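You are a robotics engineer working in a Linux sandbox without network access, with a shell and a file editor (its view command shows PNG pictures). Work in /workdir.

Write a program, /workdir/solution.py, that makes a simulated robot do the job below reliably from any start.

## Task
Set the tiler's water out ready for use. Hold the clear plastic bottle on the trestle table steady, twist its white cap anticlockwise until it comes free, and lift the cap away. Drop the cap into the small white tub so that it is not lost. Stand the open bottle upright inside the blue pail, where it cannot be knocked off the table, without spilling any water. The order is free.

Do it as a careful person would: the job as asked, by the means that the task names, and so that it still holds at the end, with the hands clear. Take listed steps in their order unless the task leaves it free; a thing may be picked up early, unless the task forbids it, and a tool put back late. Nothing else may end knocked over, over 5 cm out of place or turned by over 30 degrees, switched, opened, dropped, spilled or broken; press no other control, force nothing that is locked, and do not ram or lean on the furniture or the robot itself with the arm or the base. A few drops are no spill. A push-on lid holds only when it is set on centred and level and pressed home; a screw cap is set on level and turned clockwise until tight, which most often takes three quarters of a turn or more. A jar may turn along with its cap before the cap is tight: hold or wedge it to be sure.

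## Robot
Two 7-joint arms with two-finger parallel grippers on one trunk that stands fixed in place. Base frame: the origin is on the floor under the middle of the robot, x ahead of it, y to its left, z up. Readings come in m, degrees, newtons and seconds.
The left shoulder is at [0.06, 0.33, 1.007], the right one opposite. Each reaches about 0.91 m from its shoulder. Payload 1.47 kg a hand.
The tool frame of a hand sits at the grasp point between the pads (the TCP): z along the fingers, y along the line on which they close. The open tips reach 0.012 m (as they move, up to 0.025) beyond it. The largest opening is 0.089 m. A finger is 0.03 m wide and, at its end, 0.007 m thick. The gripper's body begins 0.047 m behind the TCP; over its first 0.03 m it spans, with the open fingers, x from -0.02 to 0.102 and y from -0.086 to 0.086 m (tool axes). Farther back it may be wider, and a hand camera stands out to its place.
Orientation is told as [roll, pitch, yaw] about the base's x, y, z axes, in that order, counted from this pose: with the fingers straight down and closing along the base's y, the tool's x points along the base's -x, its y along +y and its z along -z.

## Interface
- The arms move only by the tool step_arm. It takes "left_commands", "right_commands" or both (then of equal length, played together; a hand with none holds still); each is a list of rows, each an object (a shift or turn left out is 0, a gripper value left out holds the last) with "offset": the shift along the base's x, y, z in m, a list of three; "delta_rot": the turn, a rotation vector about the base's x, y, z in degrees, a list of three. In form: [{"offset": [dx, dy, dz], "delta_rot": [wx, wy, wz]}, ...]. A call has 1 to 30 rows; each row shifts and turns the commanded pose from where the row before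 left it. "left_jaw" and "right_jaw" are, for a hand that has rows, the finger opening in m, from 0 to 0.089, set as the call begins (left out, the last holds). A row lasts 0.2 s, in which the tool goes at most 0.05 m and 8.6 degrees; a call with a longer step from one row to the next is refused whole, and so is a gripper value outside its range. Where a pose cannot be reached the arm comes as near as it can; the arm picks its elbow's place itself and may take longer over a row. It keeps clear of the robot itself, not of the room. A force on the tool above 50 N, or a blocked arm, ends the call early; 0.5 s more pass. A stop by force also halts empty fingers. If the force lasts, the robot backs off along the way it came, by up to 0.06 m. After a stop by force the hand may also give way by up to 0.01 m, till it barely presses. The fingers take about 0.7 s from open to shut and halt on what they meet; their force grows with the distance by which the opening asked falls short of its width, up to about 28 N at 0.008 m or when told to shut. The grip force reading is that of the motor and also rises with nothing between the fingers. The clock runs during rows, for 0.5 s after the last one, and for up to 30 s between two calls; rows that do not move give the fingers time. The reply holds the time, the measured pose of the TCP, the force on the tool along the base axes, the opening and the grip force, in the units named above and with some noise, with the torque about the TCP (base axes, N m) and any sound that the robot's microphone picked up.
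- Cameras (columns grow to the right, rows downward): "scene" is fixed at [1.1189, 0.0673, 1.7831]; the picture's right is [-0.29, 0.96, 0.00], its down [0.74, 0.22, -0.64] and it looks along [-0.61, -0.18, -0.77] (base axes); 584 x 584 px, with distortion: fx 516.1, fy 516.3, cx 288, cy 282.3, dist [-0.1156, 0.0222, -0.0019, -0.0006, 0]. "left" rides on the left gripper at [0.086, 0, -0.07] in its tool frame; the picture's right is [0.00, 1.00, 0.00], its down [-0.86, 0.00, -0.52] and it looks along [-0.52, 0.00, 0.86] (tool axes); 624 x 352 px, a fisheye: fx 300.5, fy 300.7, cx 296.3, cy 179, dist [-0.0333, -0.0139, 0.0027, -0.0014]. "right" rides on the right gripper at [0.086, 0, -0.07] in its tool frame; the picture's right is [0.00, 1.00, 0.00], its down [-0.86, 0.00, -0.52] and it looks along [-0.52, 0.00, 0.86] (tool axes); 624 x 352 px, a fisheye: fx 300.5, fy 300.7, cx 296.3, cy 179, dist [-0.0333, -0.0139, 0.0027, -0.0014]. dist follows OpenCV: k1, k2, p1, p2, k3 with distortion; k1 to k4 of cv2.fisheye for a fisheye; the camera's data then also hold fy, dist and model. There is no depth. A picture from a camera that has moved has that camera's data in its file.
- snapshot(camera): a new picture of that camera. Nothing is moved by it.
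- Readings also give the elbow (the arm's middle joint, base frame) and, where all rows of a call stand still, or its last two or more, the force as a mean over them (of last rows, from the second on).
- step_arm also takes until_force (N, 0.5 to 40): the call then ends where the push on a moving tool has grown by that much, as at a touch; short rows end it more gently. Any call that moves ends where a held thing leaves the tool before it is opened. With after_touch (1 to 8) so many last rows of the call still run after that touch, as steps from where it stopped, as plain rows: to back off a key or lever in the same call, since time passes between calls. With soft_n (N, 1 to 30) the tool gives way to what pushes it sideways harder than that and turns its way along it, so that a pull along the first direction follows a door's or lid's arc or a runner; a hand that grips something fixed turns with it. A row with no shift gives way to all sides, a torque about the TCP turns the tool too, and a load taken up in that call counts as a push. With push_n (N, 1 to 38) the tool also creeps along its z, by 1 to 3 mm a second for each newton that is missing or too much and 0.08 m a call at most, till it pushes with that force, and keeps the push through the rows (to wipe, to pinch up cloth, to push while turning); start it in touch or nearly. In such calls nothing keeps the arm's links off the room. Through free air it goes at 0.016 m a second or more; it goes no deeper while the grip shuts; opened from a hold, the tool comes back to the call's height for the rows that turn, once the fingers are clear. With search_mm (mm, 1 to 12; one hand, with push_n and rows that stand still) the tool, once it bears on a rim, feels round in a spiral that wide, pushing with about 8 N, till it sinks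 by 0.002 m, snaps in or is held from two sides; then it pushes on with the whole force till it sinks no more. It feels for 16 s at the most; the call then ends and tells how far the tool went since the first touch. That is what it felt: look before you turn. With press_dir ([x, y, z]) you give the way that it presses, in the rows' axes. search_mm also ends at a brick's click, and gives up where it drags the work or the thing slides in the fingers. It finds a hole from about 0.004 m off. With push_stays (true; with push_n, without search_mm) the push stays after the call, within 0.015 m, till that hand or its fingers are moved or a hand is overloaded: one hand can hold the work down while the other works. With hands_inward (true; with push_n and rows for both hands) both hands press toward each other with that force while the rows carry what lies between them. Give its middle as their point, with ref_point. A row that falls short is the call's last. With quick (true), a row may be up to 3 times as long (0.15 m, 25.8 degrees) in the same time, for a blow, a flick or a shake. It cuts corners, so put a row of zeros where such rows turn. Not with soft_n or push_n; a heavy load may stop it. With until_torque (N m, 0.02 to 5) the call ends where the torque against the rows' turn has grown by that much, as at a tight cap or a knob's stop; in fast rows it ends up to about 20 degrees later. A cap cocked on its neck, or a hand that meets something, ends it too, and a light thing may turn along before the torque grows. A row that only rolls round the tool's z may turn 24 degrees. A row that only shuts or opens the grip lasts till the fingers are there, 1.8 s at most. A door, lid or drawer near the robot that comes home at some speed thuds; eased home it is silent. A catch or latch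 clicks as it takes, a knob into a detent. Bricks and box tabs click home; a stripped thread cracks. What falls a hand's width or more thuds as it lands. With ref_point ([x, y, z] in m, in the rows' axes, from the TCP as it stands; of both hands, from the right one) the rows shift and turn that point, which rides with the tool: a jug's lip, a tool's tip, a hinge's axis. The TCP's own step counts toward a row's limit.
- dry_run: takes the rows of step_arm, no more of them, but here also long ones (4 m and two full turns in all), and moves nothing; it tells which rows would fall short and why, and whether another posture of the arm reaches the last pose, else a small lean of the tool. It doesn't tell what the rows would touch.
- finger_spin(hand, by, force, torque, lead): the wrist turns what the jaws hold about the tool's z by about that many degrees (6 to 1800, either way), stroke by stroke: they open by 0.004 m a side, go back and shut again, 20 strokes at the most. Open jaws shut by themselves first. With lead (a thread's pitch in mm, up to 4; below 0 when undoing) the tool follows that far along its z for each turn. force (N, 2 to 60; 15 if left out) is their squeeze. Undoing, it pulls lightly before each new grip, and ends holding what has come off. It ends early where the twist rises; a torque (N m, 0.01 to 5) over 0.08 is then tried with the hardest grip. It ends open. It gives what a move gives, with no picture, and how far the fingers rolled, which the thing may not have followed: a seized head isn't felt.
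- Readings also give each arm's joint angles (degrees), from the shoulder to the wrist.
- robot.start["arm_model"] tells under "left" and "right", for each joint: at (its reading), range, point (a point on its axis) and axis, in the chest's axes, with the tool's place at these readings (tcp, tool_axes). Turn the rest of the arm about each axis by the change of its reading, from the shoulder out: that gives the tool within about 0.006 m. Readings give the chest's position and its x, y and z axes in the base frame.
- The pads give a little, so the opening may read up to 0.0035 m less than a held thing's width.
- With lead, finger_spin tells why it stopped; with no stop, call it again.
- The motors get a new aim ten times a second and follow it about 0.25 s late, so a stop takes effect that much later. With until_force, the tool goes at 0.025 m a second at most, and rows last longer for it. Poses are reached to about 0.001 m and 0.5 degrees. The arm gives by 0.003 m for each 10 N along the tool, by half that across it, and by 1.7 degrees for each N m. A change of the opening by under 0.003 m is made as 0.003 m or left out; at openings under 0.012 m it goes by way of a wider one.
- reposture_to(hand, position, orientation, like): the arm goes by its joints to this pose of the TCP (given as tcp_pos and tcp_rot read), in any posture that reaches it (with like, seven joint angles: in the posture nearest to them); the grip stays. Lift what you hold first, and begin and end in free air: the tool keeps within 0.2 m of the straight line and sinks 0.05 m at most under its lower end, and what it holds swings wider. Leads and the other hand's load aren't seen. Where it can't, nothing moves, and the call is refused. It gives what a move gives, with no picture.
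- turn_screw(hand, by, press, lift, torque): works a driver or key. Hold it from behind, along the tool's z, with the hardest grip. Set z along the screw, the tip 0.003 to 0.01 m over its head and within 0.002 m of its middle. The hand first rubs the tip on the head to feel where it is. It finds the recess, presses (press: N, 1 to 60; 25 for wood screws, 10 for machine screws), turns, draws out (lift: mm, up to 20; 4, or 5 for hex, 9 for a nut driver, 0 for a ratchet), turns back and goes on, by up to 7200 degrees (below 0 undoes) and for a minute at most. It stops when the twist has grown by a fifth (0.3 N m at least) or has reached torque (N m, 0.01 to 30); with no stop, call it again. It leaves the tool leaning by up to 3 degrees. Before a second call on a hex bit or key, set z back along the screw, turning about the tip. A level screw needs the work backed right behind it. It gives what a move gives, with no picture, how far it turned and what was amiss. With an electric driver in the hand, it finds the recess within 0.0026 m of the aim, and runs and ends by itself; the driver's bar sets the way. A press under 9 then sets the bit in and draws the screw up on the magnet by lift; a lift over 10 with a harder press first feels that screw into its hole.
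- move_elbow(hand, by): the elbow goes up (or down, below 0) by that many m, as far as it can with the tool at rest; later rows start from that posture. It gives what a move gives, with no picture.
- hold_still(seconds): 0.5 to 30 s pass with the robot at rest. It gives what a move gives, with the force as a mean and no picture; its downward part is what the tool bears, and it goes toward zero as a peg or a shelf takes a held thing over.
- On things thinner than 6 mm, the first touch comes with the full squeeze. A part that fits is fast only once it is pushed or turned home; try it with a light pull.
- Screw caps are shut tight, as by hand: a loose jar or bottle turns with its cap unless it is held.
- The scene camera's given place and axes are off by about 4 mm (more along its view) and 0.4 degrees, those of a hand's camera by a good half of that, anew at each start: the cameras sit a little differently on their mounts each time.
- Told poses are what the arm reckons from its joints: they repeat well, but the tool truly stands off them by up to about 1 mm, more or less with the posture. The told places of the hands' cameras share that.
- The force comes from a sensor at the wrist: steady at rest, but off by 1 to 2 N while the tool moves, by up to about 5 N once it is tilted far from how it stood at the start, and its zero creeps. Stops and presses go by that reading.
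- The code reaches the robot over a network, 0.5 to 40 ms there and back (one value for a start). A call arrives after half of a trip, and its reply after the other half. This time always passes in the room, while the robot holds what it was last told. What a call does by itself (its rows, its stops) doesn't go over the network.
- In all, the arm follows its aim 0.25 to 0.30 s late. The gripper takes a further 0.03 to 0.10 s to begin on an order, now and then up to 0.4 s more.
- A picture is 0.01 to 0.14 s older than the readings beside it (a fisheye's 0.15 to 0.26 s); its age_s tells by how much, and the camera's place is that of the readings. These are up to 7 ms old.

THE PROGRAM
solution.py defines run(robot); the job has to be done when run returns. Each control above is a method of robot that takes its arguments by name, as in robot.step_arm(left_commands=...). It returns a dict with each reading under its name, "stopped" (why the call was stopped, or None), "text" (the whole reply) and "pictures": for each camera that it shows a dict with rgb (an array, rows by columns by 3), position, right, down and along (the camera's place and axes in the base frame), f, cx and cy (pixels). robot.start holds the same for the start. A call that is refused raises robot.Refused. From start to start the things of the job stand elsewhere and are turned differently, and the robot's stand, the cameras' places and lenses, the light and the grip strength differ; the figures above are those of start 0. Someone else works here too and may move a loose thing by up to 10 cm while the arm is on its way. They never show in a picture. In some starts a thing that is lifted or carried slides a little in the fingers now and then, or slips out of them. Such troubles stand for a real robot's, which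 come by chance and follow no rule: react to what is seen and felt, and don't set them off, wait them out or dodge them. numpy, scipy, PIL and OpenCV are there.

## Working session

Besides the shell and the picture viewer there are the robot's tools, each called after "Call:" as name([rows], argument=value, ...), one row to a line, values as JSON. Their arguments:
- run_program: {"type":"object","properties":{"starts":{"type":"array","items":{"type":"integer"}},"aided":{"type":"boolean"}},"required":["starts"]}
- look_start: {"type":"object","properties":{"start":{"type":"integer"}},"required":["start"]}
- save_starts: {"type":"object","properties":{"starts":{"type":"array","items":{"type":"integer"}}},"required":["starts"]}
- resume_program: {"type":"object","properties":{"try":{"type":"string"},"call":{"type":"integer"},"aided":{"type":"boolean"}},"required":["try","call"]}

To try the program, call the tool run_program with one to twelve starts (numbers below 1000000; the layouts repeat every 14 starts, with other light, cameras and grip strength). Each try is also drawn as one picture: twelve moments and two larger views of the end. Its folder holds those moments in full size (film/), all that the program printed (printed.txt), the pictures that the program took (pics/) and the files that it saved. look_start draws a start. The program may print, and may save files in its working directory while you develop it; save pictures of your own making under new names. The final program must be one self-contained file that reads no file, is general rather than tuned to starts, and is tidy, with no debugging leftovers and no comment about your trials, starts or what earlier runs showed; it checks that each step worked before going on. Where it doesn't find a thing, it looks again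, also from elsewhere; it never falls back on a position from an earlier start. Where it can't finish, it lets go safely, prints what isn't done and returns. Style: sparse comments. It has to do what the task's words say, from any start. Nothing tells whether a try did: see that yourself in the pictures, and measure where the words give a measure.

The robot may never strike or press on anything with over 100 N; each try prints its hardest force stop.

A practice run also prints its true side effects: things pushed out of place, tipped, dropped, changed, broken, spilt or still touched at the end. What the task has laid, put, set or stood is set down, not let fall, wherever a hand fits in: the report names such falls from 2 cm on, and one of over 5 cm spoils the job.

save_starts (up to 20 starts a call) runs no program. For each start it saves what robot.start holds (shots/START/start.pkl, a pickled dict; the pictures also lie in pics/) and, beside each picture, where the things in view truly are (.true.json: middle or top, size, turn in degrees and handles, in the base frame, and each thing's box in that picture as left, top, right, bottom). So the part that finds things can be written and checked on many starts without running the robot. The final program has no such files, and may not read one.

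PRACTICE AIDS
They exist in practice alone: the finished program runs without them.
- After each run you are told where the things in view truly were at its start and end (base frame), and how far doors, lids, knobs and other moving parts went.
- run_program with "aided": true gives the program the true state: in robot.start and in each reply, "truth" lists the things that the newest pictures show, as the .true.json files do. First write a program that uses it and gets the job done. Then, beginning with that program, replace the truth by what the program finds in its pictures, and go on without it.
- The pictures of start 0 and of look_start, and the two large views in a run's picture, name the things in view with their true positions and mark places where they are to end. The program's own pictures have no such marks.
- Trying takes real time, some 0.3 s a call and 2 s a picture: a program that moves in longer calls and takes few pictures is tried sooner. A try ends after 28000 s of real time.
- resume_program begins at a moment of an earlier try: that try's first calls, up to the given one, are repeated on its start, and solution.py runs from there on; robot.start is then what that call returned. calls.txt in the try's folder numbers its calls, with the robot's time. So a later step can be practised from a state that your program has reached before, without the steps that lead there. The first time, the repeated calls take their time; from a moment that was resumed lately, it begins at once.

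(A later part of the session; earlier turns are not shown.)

```bash
cd /workdir; ls; ls dev runs; wc dev/main.py dev/dbg.py; cat dev/main.py
```

```text
dev
pics
runs
shots
solution.py
start0
dev:
cal.py
common.py
data.py
dbg.py
e1.py
e2.py
e3.py
e4.py
e5.py
e6.py
e7.py
e8.py
kin.py
lib.py
main.py
main_v1.py
mos.py
slides.py
stats.py
t1.py
t2.py
t3.py
t4.py
t5.py
t6.py
t7.py
t8.py
t9.py
vis.py

runs:
002_start0
003_start0
004_start0
005_start3
006_start0
006_start1
006_start2
006_start3
006_start4
006_start5
007_start3
008_start3
009_start3
010_start0
010_start11
010_start13
010_start3
010_start8
010_start9
011_start11
013_start16
014_start14
014_start15
014_start17
014_start18
014_start19
014_start20
014_start21
014_start22
014_start23
014_start24
014_start25
014_start27
  661  3023 27752 dev/main.py
   51   310  2550 dev/dbg.py
  712  3333 30302 total
"""Open the water bottle, drop its cap into the tub and stand the bottle in the pail.

The left hand holds the bottle from the side; the right hand works from above.
"""

from collections import namedtuple
from functools import partial

import cv2
import numpy as np
from scipy.ndimage import maximum_filter
from scipy.spatial.transform import Rotation

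# Lengths are in m, angles in degrees, forces in N. Heights count from the table top.
TABLE_Z = 0.725
BOTTLE_R, BOTTLE_H = 0.0445, 0.316
LABEL_EDGES, LABEL_GREEN = (0.114, 0.141, 0.175, 0.182), 0.128
CAP_R, CAP_H = 0.016, 0.013
TUB_R, TUB_H = 0.0665, 0.076
PAIL_R, PAIL_H = 0.0835, 0.130
FLOOR_H = 0.004
BOTTLE_WEIGHT = 6.6

LEFT_SHOULDER, RIGHT_SHOULDER = np.array([0.06, 0.33]), np.array([0.06, -0.33])
CAP_REACH = 0.615  # how far out the right hand can point straight down above the cap
WIDE_OPEN = 0.089
LEAST_SQUEEZE, TIGHTEST_JAW = 10.0, 0.072  # the thin bottle cracks in a hard grip
OVER_CAP = BOTTLE_H + 0.052

Stance = namedtuple("Stance", "back height dip")
FAR = Stance(0.14, 0.385, 20)
NEAR = Stance(0.09, 0.275, 8)
ASTRIDE = Stance(0.004, 0.26, 8)
GRIP = Stance(0.004, 0.175, 8)
LOW_CARRY = GRIP._replace(height=GRIP.height + 0.018)
HIGH_CARRY = GRIP._replace(height=GRIP.height + PAIL_H + 0.045)


class Setback(Exception):
    """A step did not work out."""


# Geometry

def distance(a, b):
    return np.linalg.norm(np.subtract(a, b), axis=-1)


def bearing(origin, target):
    dx, dy = target - origin
    return np.degrees(np.arctan2(dy, dx))


def heading(yaw):
    return np.array([np.cos(np.radians(yaw)), np.sin(np.radians(yaw))])


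def at(place, height):
    return np.append(place, TABLE_Z + height)


def turned(roll, pitch, yaw):
    return Rotation.from_euler("xyz", [roll, pitch, yaw], degrees=True)


def side_pose(place, yaw, stance):
    return at(place - stance.back * heading(yaw), stance.height), turned(0, 90 - stance.dip, yaw + 180)


def top_pose(place, height, twist=-25):
    return at(place, height), turned(0, 0, bearing(RIGHT_SHOULDER, place) + twist)


def within_reach(place):
    return RIGHT_SHOULDER + (place - RIGHT_SHOULDER) * min(1, CAP_REACH / distance(place, RIGHT_SHOULDER))


# Seeing

def ramp(values, low, high):
    return np.clip((values - low) / (high - low), 0, 1)


def sample(picture, points):
    """Logarithmic colours at a 2-D array of base-frame points, and which of them are in view."""
    x, y, z = ((points - picture["position"]) @ np.asarray(picture[k]) for k in ("right", "down", "along"))
    k = picture["dist"]
    if picture["model"] == "fisheye":
        r = np.hypot(x, y) + 1e-9
        t = np.arctan2(r, z)
        s = t * np.polyval([k[3], k[2], k[1], k[0], 1], t * t) / r
        u, v, ahead = x * s, y * s, t < 1.05
    else:
        x, y = x / np.maximum(z, 1e-3), y / np.maximum(z, 1e-3)
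        r2 = x * x + y * y
        s = np.polyval([k[4], k[1], k[0], 1], r2)
        u = x * s + 2 * k[2] * x * y + k[3] * (r2 + 2 * x * x)
        v = y * s + 2 * k[3] * x * y + k[2] * (r2 + 2 * y * y)
        ahead = r2 < 1.2
    u, v = picture["f"] * u + picture["cx"], picture["fy"] * v + picture["cy"]
    rows, columns = picture["rgb"].shape[:2]
    shown = ahead & (u > 1) & (u < columns - 2) & (v > 1) & (v < rows - 2)
    colour = np.log(cv2.GaussianBlur(picture["rgb"].astype(np.float32), (0, 0), 0.6) + 12)
    u, v = (np.where(shown, c, 0).astype(np.float32) for c in (u, v))
    return cv2.remap(colour, u, v, cv2.INTER_LINEAR), shown


class Grid:
    """A level patch of the base frame, on which pictures are laid out as seen from above."""

    def __init__(self, centre, half, cell):
        self.cell = cell
        axes = [c + cell * np.arange(-round(h / cell), round(h / cell) + 1)
                for c, h in zip(centre, np.broadcast_to(half, 2))]
        self.xy = np.stack(np.meshgrid(*axes, indexing="ij"), -1)

    def view(self, picture, height):
        return sample(picture, np.dstack([self.xy, np.full(self.xy.shape[:2], TABLE_Z + height)]))

    def ring(self, inner, outer):
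        n = int(outer / self.cell) + 2
        x, y = np.mgrid[-n:n + 1, -n:n + 1] * self.cell
        r = np.hypot(x, y)
        weight = np.clip(np.minimum(r - inner, outer - r) / self.cell + 1, 0, 1)
        return weight / weight.sum(), np.arctan2(y, x)

    def mean(self, values, inner, outer):
        """Mean of the values in a ring about each cell."""
        return cv2.filter2D(values.astype(np.float32), -1, self.ring(inner, outer)[0],
                            borderType=cv2.BORDER_CONSTANT)

    def circle(self, view, radius):
        """For each cell, the share of a circle about it that runs along edges."""
        colour, shown = view
        gx, gy = np.gradient(cv2.GaussianBlur(colour, (0, 0), 0.8), axis=(0, 1))
        scale = cv2.erode(shown.astype(np.uint8), np.ones((7, 7))) / ((gx * gx + gy * gy).sum(-1) + 0.003)
        weight, angle = self.ring(radius, radius)
        terms = ((gx * gx - gy * gy, np.cos(2 * angle)), (2 * gx * gy, np.sin(2 * angle)))
        return sum(cv2.filter2D((term.sum(-1) * scale).astype(np.float32), -1, weight * wave,
                                borderType=cv2.BORDER_CONSTANT) for term, wave in terms)

    def peak(self, score):
        top = np.unravel_index(np.argmax(score), score.shape)
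        close = distance(self.xy, self.xy[top]) < 3.5 * self.cell
        weight = (np.maximum(score - 0.85 * score[top], 0) + 1e-9) * close
        return np.tensordot(weight, self.xy, 2) / weight.sum(), score[top]


def pale(view):
    colour, shown = view
    return ramp(np.ptp(colour, axis=-1), 0.45, 0.3) * ramp(colour.mean(-1), 3.7, 4.1) * shown


def bottle_score(grid, picture, foot=0.0):
    edges = np.mean([grid.circle(grid.view(picture, foot + h), BOTTLE_R) for h in LABEL_EDGES], axis=0)
    colour, shown = grid.view(picture, foot + LABEL_GREEN)
    green = ramp(colour[..., 1] - colour[..., 0], 0.1, 0.25) * ramp(colour[..., 1] - colour[..., 2], 0, 0.07) * shown
    return edges * ramp(grid.mean(green, BOTTLE_R, BOTTLE_R), 0.05, 0.3)


def pail_score(grid, picture):
    colour, shown = view = grid.view(picture, PAIL_H)
    blue = ramp(colour[..., 2] - colour[..., 0], 0.1, 0.35) * shown
    return grid.circle(view, PAIL_R) * ramp(grid.mean(blue, 0.8 * PAIL_R, 0.95 * PAIL_R), 0.2, 0.65)


def tub_score(grid, picture):
    view = grid.view(picture, TUB_H)
    return grid.circle(view, TUB_R) * ramp(grid.mean(pale(view), 0.75 * TUB_R, 0.95 * TUB_R), 0.2, 0.6)


def cap_score(grid, picture, top):
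    view = grid.view(picture, top)
    return grid.circle(view, CAP_R) * ramp(grid.mean(pale(view), 0, 0.85 * CAP_R), 0.2, 0.6)


Thing = namedtuple("Thing", "name score least cell radius")
BOTTLE = Thing("bottle", bottle_score, 0.22, 0.002, BOTTLE_R)
PAIL = Thing("pail", pail_score, 0.35, 0.002, PAIL_R)
TUB = Thing("tub", tub_score, 0.38, 0.002, TUB_R)
CAP = Thing("cap", partial(cap_score, top=BOTTLE_H), 0.4, 0.0007, CAP_R)
BOTTLE_IN_PAIL = BOTTLE._replace(score=partial(bottle_score, foot=FLOOR_H))
CAP_IN_TUB = Thing("cap", partial(cap_score, top=FLOOR_H + CAP_H), 0.5, 0.001, CAP_R)


def search(thing, pictures, centre=(0.65, -0.05), spread=(0.25, 0.6)):
    """Where the pictures agree on a thing, as told by the nearest camera that shows it; else None."""
    grid = Grid(centre, np.add(spread, thing.radius + 5 * thing.cell), thing.cell)
    allowed = (np.abs(grid.xy - centre) <= spread).all(-1)
    scores = [thing.score(grid, picture) * allowed for picture in pictures]
    size = round(0.04 / thing.cell)
    votes = sum(maximum_filter(score, size) for score in scores)
    agreed = maximum_filter(votes, size) >= votes.max()
    sightings = [(*grid.peak(score * agreed), picture["position"]) for score, picture in zip(scores, pictures)]
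    sightings.sort(key=lambda sighting: distance(at(sighting[0], 0), sighting[2]))
    return next((place for place, score, _ in sightings if score >= thing.least), None)


def front_edge(pictures, bottle):
    """The x of the table's front edge before the bottle, or None."""
    grid = Grid(bottle - [0.2, 0], (0.18, 0.2), 0.002)
    views = (cv2.GaussianBlur(grid.view(picture, 0)[0], (0, 0), 1) for picture in pictures)
    step = sum(np.linalg.norm(np.median(np.gradient(view, axis=0), axis=1), axis=-1) for view in views)
    if step.max() < 0.06:
        return None
    return grid.xy[np.flatnonzero(step > 0.45 * step.max())[-1], 0, 0] - grid.cell


def finger_outline():
    """Tool-frame points just inside and just outside the edges of the wide open fingers."""
    along = np.linspace(0, 1, 12)[:, None]
    pairs = []
    for side in (-1, 1):
        pad, back = side * 0.0453, side * 0.0533
        for start, end, outward in (([-0.012, pad, 0.012], [0.012, pad, 0.012], [0, 0, 0.001]),
                                    ([-0.015, pad, -0.018], [-0.015, pad, 0.009], [-0.0015, 0, 0]),
                                    ([0.015, back, -0.012], [0.015, back, 0.009], [0, side * 0.0007, 0])):
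            line = (1 - along) * start + along * end
            pairs.append([line - outward, line + outward])
    return np.concatenate(pairs, axis=1)


# Moving

class Station:
    """The robot with its latest readings."""

    def __init__(self, robot):
        self.robot = robot
        self.readings = dict(robot.start)
        self.left, self.right = Arm(self, "left"), Arm(self, "right")

    def call(self, control, **arguments):
        """Run a control, make sure that the hands keep their loads, and tell why it stopped."""
        try:
            reply = getattr(self.robot, control)(**arguments)
        except self.robot.Refused as refusal:
            raise Setback(f"{control} was refused: {refusal}") from None
        self.readings.update(reply)
        for arm in (self.left, self.right):
            if arm.load and not arm.pinches():
                lost, arm.load = arm.load, None
                raise Setback(f"the {lost} slipped from the fingers")
        return reply["stopped"] or ""

    def picture(self, camera):
        return self.robot.snapshot(camera=camera)["pictures"][camera]


class Arm:
    def __init__(self, station, name):
        self.station, self.name = station, name
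        self.load = None
        self.jaw = WIDE_OPEN
        self.camera_shift = np.zeros(3)
        self.force_zero = 0.0

    def read(self, reading):
        return np.array(self.station.readings[f"{self.name}_{reading}"])

    @property
    def position(self):
        return self.read("tcp_pos")

    @property
    def height(self):
        return self.position[2] - TABLE_Z

    @property
    def rotation(self):
        return turned(*self.read("tcp_rot"))

    @property
    def axes(self):
        return self.rotation.as_matrix() * [-1, 1, -1]

    @property
    def weight(self):
        return self.force_zero - self.read("contact_force")[2]

    def pinches(self):
        return self.read("grip_force") > 2.5 and self.read("width") > 0.008

    def step(self, rows, **options):
        return self.station.call("step_arm", **{f"{self.name}_commands": rows}, **options)

    def move(self, position, rotation=None, pace=0.03, touch=None):
        """Go straight to a pose, by pace m a row. With touch, tell whether that force ended the move."""
        rotation = self.rotation if rotation is None else rotation
        options = {"until_force": touch} if touch else {}
        for _ in range(6):
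            shift = position - self.position
            turn = (rotation * self.rotation.inv()).as_rotvec(degrees=True)
            count = int(max(np.linalg.norm(shift) / pace, np.linalg.norm(turn) / min(8, 200 * pace))) + 1
            row = {"offset": (shift / count).tolist(), "delta_rot": (turn / count).tolist()}
            stopped = self.step([row] * min(count, 30), **options)
            if touch and "as was asked" in stopped:
                return True
            if stopped and "left the tool" not in stopped:
                raise Setback(stopped)
            if not stopped and count <= 30 and distance(position, self.position) < 0.004:
                return False
        raise Setback(f"the {self.name} hand does not reach its aim")

    def rise(self, height, **options):
        if self.height < height - 0.002:
            return self.move(at(self.position[:2], height), **options)
        return False

    def set_jaw(self, opening):
        self.jaw = opening
        self.step([{"offset": [0, 0, 0]}] * 3, **{f"{self.name}_jaw": opening})

    def settle(self):
        self.station.call("hold_still", seconds=0.5)

    def tare(self):
        self.settle()
        self.force_zero = self.read("contact_force")[2]

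    def look(self):
        self.settle()
        picture = self.station.picture(self.name)
        return {**picture, "position": picture["position"] + self.axes @ self.camera_shift}

    def calibrate(self):
        """Find how the camera sits on its mount from where the open fingers appear."""
        picture, outline = self.look(), finger_outline()
        best = np.zeros(3)
        for step, n in ((0.001, 9), (0.0003, 4)):
            shifts = best + step * np.mgrid[-n:n + 1, -n:n + 1, -n:n + 1].reshape(3, -1).T
            inside, outside = (sample(picture, (points - shifts[:, None]) @ self.axes.T + self.position)[0].max(-1)
                               for points in outline)
            contrast = np.tanh(2 * (outside - inside)).mean(1)
            best = shifts[np.argmax(contrast)]
        if contrast.max() > 0.3:
            self.camera_shift = self.camera_shift + best


# The job

RIGHT_LOOKOUTS = ((at([0.42, -0.33], 0.395), turned(0, 0, -10)),
                  (at([0.42, -0.36], 0.47), turned(30, 0, -10)),
                  (at([0.44, -0.48], 0.42), turned(0, 0, -35)))
LEFT_LOOKOUT = at([0.36, 0.15], 0.48), turned(0, 0, 0)


class Job:
    def __init__(self, robot):
        self.station = Station(robot)
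        self.left, self.right = self.station.left, self.station.right
        self.places = {}
        self.edge = None
        self.prepared = self.opened = self.cap_in_tub = self.bottle_in_pail = False

    bottle = property(lambda self: self.places["bottle"])
    tub = property(lambda self: self.places["tub"])
    pail = property(lambda self: self.places["pail"])

    def work(self):
        """Do what is left of the job, from whatever state a setback has left."""
        if self.prepared:
            self.withdraw_right()
            self.withdraw_left()
        else:
            self.prepare()
        self.survey()
        if not self.opened:
            self.take_bottle()
            self.bring_within_reach()
            self.unscrew()
        if self.right.load:
            self.drop_cap()
        if not self.bottle_in_pail:
            self.take_bottle()
            self.stand_in_pail()
        if not self.cap_in_tub:
            self.pick_up_cap()
            self.drop_cap()
        self.withdraw_right()

    def prepare(self):
        for arm, lookout in ((self.right, RIGHT_LOOKOUTS[0]), (self.left, LEFT_LOOKOUT)):
            arm.move(*lookout)
            arm.set_jaw(WIDE_OPEN)
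            arm.calibrate()
        self.prepared = True

    def survey(self):
        """Find the things and the table's edge, from further lookouts if one of them is hidden."""
        missing = [TUB, PAIL] if self.left.load or self.bottle_in_pail else [TUB, PAIL, BOTTLE]
        pictures = [self.station.picture("scene"), self.left.look()]
        for lookout in [None] if self.right.load else RIGHT_LOOKOUTS:
            if lookout:
                self.right.move(*lookout)
            pictures.append(self.right.look())
            for thing in list(missing):
                place = search(thing, pictures)
                if place is not None:
                    self.places[thing.name] = place
                    missing.remove(thing)
            if self.edge is None and BOTTLE not in missing:
                self.edge = front_edge(pictures[1:], self.bottle)
            if not missing and self.edge is not None:
                break
        self.withdraw_right()
        for thing in missing:
            if thing is BOTTLE or thing.name not in self.places:
                raise Setback(f"the {thing.name} is not to be seen")
        if self.edge is None:
            self.edge = min(place[0] for place in self.places.values()) - BOTTLE_R

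    def update(self, thing, picture):
        """Note a thing's place anew; tell how far it has moved, or None if it is not seen."""
        before = self.places[thing.name]
        place = search(thing, [picture], before, 0.13)
        if place is None:
            return None
        self.places[thing.name] = place
        return distance(place, before)

    def confirm(self, thing, arm, tolerance):
        moved = self.update(thing, arm.look())
        if moved is None or moved > tolerance:
            raise Setback(f"the {thing.name} is not where it was")

    # The bottle

    def grip_yaw(self, place):
        """The way of the left fingers at a place, turned so that the wrist passes the pail."""
        straight = min(bearing(LEFT_SHOULDER, place), -15)
        yaws = straight + np.arange(0, 45, 5)
        return next((yaw for yaw in yaws if distance(place - 0.25 * heading(yaw), self.pail) > 0.15), straight)

    def pose(self, place, stance):
        return side_pose(place, self.grip_yaw(place), stance)

    def take_bottle(self):
        if self.left.load:
            return
        position, rotation = self.pose(self.bottle, FAR)
        stopped = self.station.call("reposture_to", hand="left", position=position.tolist(),
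                                    orientation=rotation.as_euler("xyz", degrees=True).tolist(),
                                    like=[-float(self.grip_yaw(self.bottle)), -15, 0, 150, 0, -30, 0])
        if stopped:
            raise Setback(stopped)
        self.confirm(BOTTLE, self.left, 0.03)
        self.left.move(*self.pose(self.bottle, NEAR))
        self.confirm(BOTTLE, self.left, 0.012)
        self.left.move(*self.pose(self.bottle, ASTRIDE), pace=0.015)
        if not self.opened and search(CAP, [self.left.look()], self.bottle, 0.008) is None:
            raise Setback("the bottle is not between the fingers")
        if self.left.move(*self.pose(self.bottle, GRIP), pace=0.005, touch=8):
            raise Setback("a finger came down on the bottle")
        self.left.tare()
        self.left.set_jaw(0.078)
        self.firm_up()
        if not self.left.pinches():
            raise Setback("the fingers missed the bottle")
        self.left.load = "bottle"

    def firm_up(self):
        while self.left.read("grip_force") < LEAST_SQUEEZE and self.left.jaw > TIGHTEST_JAW + 0.001:
            self.left.set_jaw(self.left.jaw - 0.0031)

    def carry(self, place, stance):
        self.firm_up()
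        self.left.rise(stance.height, pace=0.012)
        if self.left.weight < BOTTLE_WEIGHT / 2 and self.left.height < LOW_CARRY.height + 0.005:
            self.release_bottle()
            raise Setback("the bottle did not rise with the hand")
        self.firm_up()
        self.left.move(*self.pose(place, stance), pace=0.015)
        self.places["bottle"] = place

    def set_down(self, floor):
        """Lower the bottle till something bears it; tell how far above the floor that was."""
        lowest = at(self.left.position[:2], floor + GRIP.height - 0.012)
        for _ in range(12):
            if self.left.weight < BOTTLE_WEIGHT / 3:
                return self.left.height - GRIP.height - floor
            if self.left.weight < BOTTLE_WEIGHT * 0.7:
                self.left.step([{"offset": [0, 0, -0.001]}])
            elif not self.left.move(lowest, pace=0.005, touch=4):
                break
        raise Setback("the bottle found nothing to stand on")

    def release_bottle(self):
        self.left.load = None
        self.withdraw_left()

    def free_spot(self, tub_gap, reach=np.inf):
        """The nearest place for the bottle on the table, between tub and pail and within a reach."""
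        xy = Grid(self.bottle, 0.3, 0.002).xy
        x, y = xy[..., 0], xy[..., 1]
        shortfalls = ((800, self.edge + 0.05 - x),
                      (1500, distance(xy, RIGHT_SHOULDER) - reach),
                      (1500, x - max(self.bottle[0], self.edge + 0.08)),
                      (20000, self.tub[1] - y),
                      (20000, tub_gap - distance(xy, self.tub)),
                      (20000, BOTTLE_R + PAIL_R + 0.02 - distance(xy, self.pail)))
        cost = distance(xy, self.bottle) + sum(weight * np.maximum(lack, 0) ** 2 for weight, lack in shortfalls)
        return xy[np.unravel_index(np.argmin(cost), cost.shape)]

    def shift_bottle(self, spot):
        """Stand the held bottle on a spot of the table; let go of it if it has slid in the fingers."""
        if distance(spot, self.bottle) < 0.004 and self.left.height < GRIP.height + 0.004:
            return
        way = np.linspace(self.bottle, spot, 30)
        gap = min(distance(way, self.tub).min() - TUB_R, distance(way, self.pail).min() - PAIL_R) - BOTTLE_R
        self.carry(spot, LOW_CARRY if gap > 0.008 else HIGH_CARRY)
        if abs(self.set_down(0)) > 0.004:
            self.release_bottle()

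    def bring_within_reach(self):
        picture = self.right.look()
        self.update(TUB, picture)
        self.update(PAIL, picture)
        self.shift_bottle(self.free_spot(BOTTLE_R + TUB_R + 0.016, CAP_REACH))
        self.take_bottle()

    def watch_pail(self):
        """Look at the pail past the left hand; tell how far it is from the bottle."""
        yaw = bearing(RIGHT_SHOULDER, self.bottle) - 60
        for aside, height, roll in ((0.31, 0.38, 45), (0.29, 0.46, 30)):
            self.right.move(at(self.bottle + aside * heading(yaw - 97), height), turned(roll, 0, yaw), pace=0.04)
            if self.update(PAIL, self.right.look()) is not None:
                return distance(self.pail, self.bottle)
        raise Setback("the pail is not where it was")

    def stand_in_pail(self):
        for _ in range(5):
            self.carry(self.pail, HIGH_CARRY)
            if self.watch_pail() < 0.008 and self.set_down(FLOOR_H) < 0.05:
                break
        else:
            raise Setback("the bottle does not go into the pail")
        self.release_bottle()
        picture = self.left.look()
        self.update(PAIL, picture)
        if self.update(BOTTLE_IN_PAIL, picture) is None or distance(self.bottle, self.pail) > 0.04:
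            raise Setback("the bottle is not seen upright in the pail")
        self.bottle_in_pail = True

    def withdraw_left(self):
        """Open the left hand, unless it has a load, and take it off the bottle over the tapering neck."""
        if self.left.load or self.left.axes[2, 2] < -0.7:
            return
        if self.left.jaw < WIDE_OPEN:
            self.left.set_jaw(WIDE_OPEN)
        elif self.left.height > FAR.height - 0.01:
            return
        yaw = bearing(np.zeros(2), self.left.axes[:2, 2])
        place = self.left.position[:2]
        self.left.move(at(place - 0.003 * heading(yaw), max(self.left.height, ASTRIDE.height)), pace=0.008)
        self.left.move(at(place - NEAR.back * heading(yaw), max(self.left.height, NEAR.height)), pace=0.02)
        self.left.move(*side_pose(place, yaw, FAR))

    # The cap

    def unscrew(self):
        sightings = []
        for twist in (-25, -115):
            self.right.move(*top_pose(self.bottle, OVER_CAP, twist), pace=0.04)
            sightings.append(search(CAP, [self.right.look()], self.bottle, 0.012))
        sightings = [place for place in sightings if place is not None]
        if not sightings or distance(sightings[0], sightings[-1]) > 0.006:
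            self.left.load = None
            raise Setback("the cap is not above the held bottle")
        cap = np.mean(sightings, axis=0)
        self.right.set_jaw(0.06)
        self.right.move(at(cap, BOTTLE_H + 0.03))
        if self.right.move(at(cap, BOTTLE_H + 0.007), pace=0.005, touch=4):
            raise Setback("a finger came down on the cap")
        self.firm_up()
        self.right.jaw = 0
        stopped = self.station.call("finger_spin", hand="right", by=-900, force=25, torque=1.0, lead=-3)
        if not self.right.pinches() or self.right.rise(BOTTLE_H + 0.042, pace=0.004, touch=6):
            raise Setback(f"the cap has not come free ({stopped or 'no stop'})")
        self.opened = True
        self.right.load = "cap"

    def drop_cap(self):
        self.right.move(*top_pose(within_reach(self.tub), BOTTLE_H + 0.042))
        self.confirm(TUB, self.right, 0.04)
        if not self.bottle_in_pail and distance(self.tub, self.bottle) < 0.18:
            self.take_bottle()
            self.shift_bottle(self.free_spot(0.19))
        self.right.move(*top_pose(self.tub, TUB_H + 0.08))
        self.confirm(TUB, self.right, 0.015)
        if self.right.move(at(self.tub, 0.053), pace=0.005, touch=5) and self.right.height > TUB_H - 0.01:
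            raise Setback("the hand came down on the tub's rim")
        self.right.load = None
        self.right.set_jaw(0.05)
        self.right.rise(TUB_H + 0.08)
        self.cap_in_tub = self.sees_cap_in_tub()
        if not self.cap_in_tub:
            raise Setback("the cap is not seen in the tub")
        self.withdraw_right()

    def sees_cap_in_tub(self):
        for ahead in (0, 0.04, 0.08):
            self.right.move(*top_pose(self.tub + ahead * heading(bearing(RIGHT_SHOULDER, self.tub) - 25), TUB_H + 0.08))
            cap = search(CAP_IN_TUB, [self.right.look()], self.tub, 0.045)
            if cap is not None:
                return True
        return False

    def pick_up_cap(self):
        raise Setback("the cap is lost")

    def withdraw_right(self):
        """Take the right hand up, and back to its lookout unless it has a load."""
        place = self.right.position[:2]
        if not self.right.load and self.right.jaw < 0.05:
            self.right.set_jaw(0.05)
        self.right.rise(0.2)
        if self.right.height < BOTTLE_H + 0.04:
            self.right.move(at(within_reach(place), BOTTLE_H + 0.042))
        while self.right.read("joint angles")[6] > -60:
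            self.right.move(self.right.position, turned(0, 0, 60) * self.right.rotation)
        if not self.right.load and distance(self.right.position, RIGHT_LOOKOUTS[0][0]) > 0.01:
            self.right.move(*RIGHT_LOOKOUTS[0])
            self.right.set_jaw(WIDE_OPEN)

    # Giving up

    def put_cap_down(self):
        if self.right.load:
            self.right.move(at(self.right.position[:2], 0.028), pace=0.005, touch=4)
            self.right.load = None

    def put_bottle_down(self):
        if self.left.load:
            self.shift_bottle(self.free_spot(BOTTLE_R + TUB_R + 0.016))
            self.left.load = None

    def let_go(self):
        for step in (self.put_cap_down, self.withdraw_right, self.put_bottle_down, self.withdraw_left):
            try:
                step()
            except Setback as setback:
                print(f"While letting go: {setback}.")

    def undone(self):
        parts = (("the cap is not off", self.opened), ("the cap is not in the tub", self.cap_in_tub),
                 ("the bottle is not in the pail", self.bottle_in_pail))
        return [part for part, done in parts if not done]


def run(robot):
    job = Job(robot)
    for _ in range(10):
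        try:
            job.work()
            print("Done: the cap is in the tub and the open bottle stands in the pail.")
            return
        except Setback as setback:
            print(f"Setback: {setback}.")
    job.let_go()
    print("Not done:", "; ".join(job.undone()) or "the hands are not withdrawn")
```

```bash
cd /workdir; cat dev/dbg.py; cat dev/common.py; cat dev/t8.py; cat dev/mos.py
```

```text
# ---- development wrapper
import json as _json, sys as _sys
_run, _search = run, search
_T = {}
_print = print
def _log(*a):
    with open("log.txt", "a") as f: _print(*a, file=f)
def print(*a):
    _log(*a); _print(*a)
_NAMES = {"bottle": "water bottle", "tub": "batch tub", "pail": "mixing pail", "cap": "lid"}
np.set_printoptions(precision=4, suppress=True, linewidth=200)
def _who():
    f = _sys._getframe(2); names = []
    while f:
        if isinstance(f.f_locals.get("self"), Job) and f.f_code.co_name not in ("work", "<listcomp>"): names.append(f.f_code.co_name)
        f = f.f_back
    return ">".join(names[::-1])
class _Proxy:
    def __init__(s, r): s.r = r; s.start = r.start; s.Refused = r.Refused; s.n = 0; s.note(r.start)
    def note(s, r):
        for t in r.get("truth") or []:
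            o = _T.get(t["name"]); _T[t["name"]] = t
            if o and t["name"] in _NAMES.values() and distance(o["centre"], t["centre"]) > 0.006: _log("      TRUE", t["name"], o["centre"], "->", t["centre"], "tilt", t.get("tilt"))
    def __getattr__(s, name):
        def f(**k):
            r = getattr(s.r, name)(**k); s.n += 1; s.note(r)
            if name in ("snapshot", "hold_still"):
                if name == "snapshot": _log(f"  #{s.n} snap {k['camera']}")
                return r
            h = k.get("hand") or ("left" if "left_commands" in k else "right"); o = "right" if h == "left" else "left"
            _log(f"#{s.n} t={r['time']} {_who()} {name if name != 'step_arm' else ''} {h[0]} {r[h+'_tcp_pos']} {r[h+'_tcp_rot']} F{r[h+'_contact_force']} w{r[h+'_width']} g{r[h+'_grip_force']} q{[round(a) for a in r[h+'_joint angles']]} | F{r[o+'_contact_force']} g{r[o+'_grip_force']}" + (f" STOP {r['stopped'][:110]}" if r["stopped"] else "") + (f" HEARD {r['heard']}" if r.get("heard") else ""))
            return r
        return f
def search(thing, pictures, *a):
    best = []
    def score(g, p):
        s = thing.score(g, p); best.append(s); return s
    place = _search(thing._replace(score=score), pictures, *a)
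    t = _T.get(_NAMES[thing.name])
    _log(f"    see {thing.name} {place} max {[round(float(s.max()), 2) for s in best]}" + (f" err {np.round((place - t['centre'][:2]) * 1000, 1)}" if t and place is not None else ""))
    return place
_Job = Job
def run(robot):
    jobs = []
    init = Job.__init__
    def spy(self, r): init(self, r); jobs.append(self)
    Job.__init__ = spy
    _run(_Proxy(robot))
    j = jobs[0]; _log("edge", j.edge, "cal", j.left.camera_shift * 1000, j.right.camera_shift * 1000)
import pickle, json, numpy as np, cv2
def load(i):
    s=pickle.load(open(f'/workdir/shots/{i}/start.pkl','rb'))
    th={}
    for c in ['scene','left','right']:
        t=json.load(open(f'/workdir/shots/{i}/pics/000_{c}.true.json'))
        for x in t['things']: th.setdefault(x['name'],x)
    return s,th
def project(p,P):
    P=np.asarray(P,float)-p['position']
    x,y,z=P@p['right'],P@p['down'],P@p['along']
    d=p['dist']
    if p['model']=='fisheye':
        r=np.hypot(x,y)+1e-12; t=np.arctan2(r,z); t2=t*t
        s=t*(1+t2*(d[0]+t2*(d[1]+t2*(d[2]+t2*d[3]))))/r
        u,v=x*s,y*s
    else:
        x=x/z;y=y/z;r2=x*x+y*y;k=1+r2*(d[0]+r2*(d[1]+r2*d[4]))
        u=x*k+2*d[2]*x*y+d[3]*(r2+2*x*x); v=y*k+d[2]*(r2+2*y*y)+2*d[3]*x*y
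    return np.stack([p['f']*u+p['cx'],p['fy']*v+p['cy']],-1)
def loadpic(path):
    p=json.load(open(path[:-4]+'.json'))
    for k in ['position','right','down','along','dist']: p[k]=np.array(p[k])
    p['rgb']=cv2.imread(path)[:,:,::-1].copy()
    return p
def plane_view(p,c,half=0.07,z0=0.70,z1=1.07,res=0.0005):
    c=np.array([c[0],c[1],0.]); d=c-p['position']; d[2]=0; d/=np.linalg.norm(d); s=np.array([d[1],-d[0],0])
    a=np.arange(-half,half,res); z=np.arange(z1,z0,-res)
    P=c+a[None,:,None]*s+z[:,None,None]*np.array([0,0,1.])
    uv=project(p,P).astype(np.float32)
    return cv2.remap(p['rgb'],uv[...,0],uv[...,1],cv2.INTER_CUBIC)
from common import loadpic
from main import *
import glob
for d in sorted(glob.glob('../runs/014_*')):
    P=[loadpic(glob.glob(d+f'/pics/0{k}.png')[0]) for k in('1[0-3]_left','1[3-7]_right')]
    b=search(BOTTLE,P)
    grid = Grid(b - [0.2, 0], (0.18, 0.2), 0.002)
    o=d[-8:]
    for pics in (P[:1],P[1:],P):
        views = (cv2.GaussianBlur(grid.view(picture, 0)[0], (0, 0), 1) for picture in pics)
        tot = sum(np.linalg.norm(np.median(np.gradient(view, axis=0), axis=1), axis=-1) for view in views)
        x=grid.xy[:,0,0]; pk=[k for k in range(1,len(x)-1) if tot[k]>=tot[k-1] and tot[k]>tot[k+1]]
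        pk=sorted(pk,key=lambda k:-tot[k])[:3]
        o+=' | '+' '.join(f'{x[k]:.3f}:{tot[k]:.2f}' for k in pk)
    print(o)
import sys,cv2,glob,numpy as np
out,cols=sys.argv[1],int(sys.argv[2]); fs=sys.argv[3:]
ims=[cv2.imread(f) for f in fs]
H=max(i.shape[0] for i in ims);W=max(i.shape[1] for i in ims)
o=[]
for f,i in zip(fs,ims):
    c=np.zeros((H,W,3),np.uint8);c[:i.shape[0],:i.shape[1]]=i;cv2.putText(c,f.split('/')[-1] if 'start' not in f else f.split('/')[-3][-12:]+'/'+f.split('/')[-1],(5,15),0,0.5,(0,255,255),1);o.append(c)
while len(o)%cols:o.append(o[0]*0)
cv2.imwrite(out,np.vstack([np.hstack(o[i:i+cols]) for i in range(0,len(o),cols)]))
```

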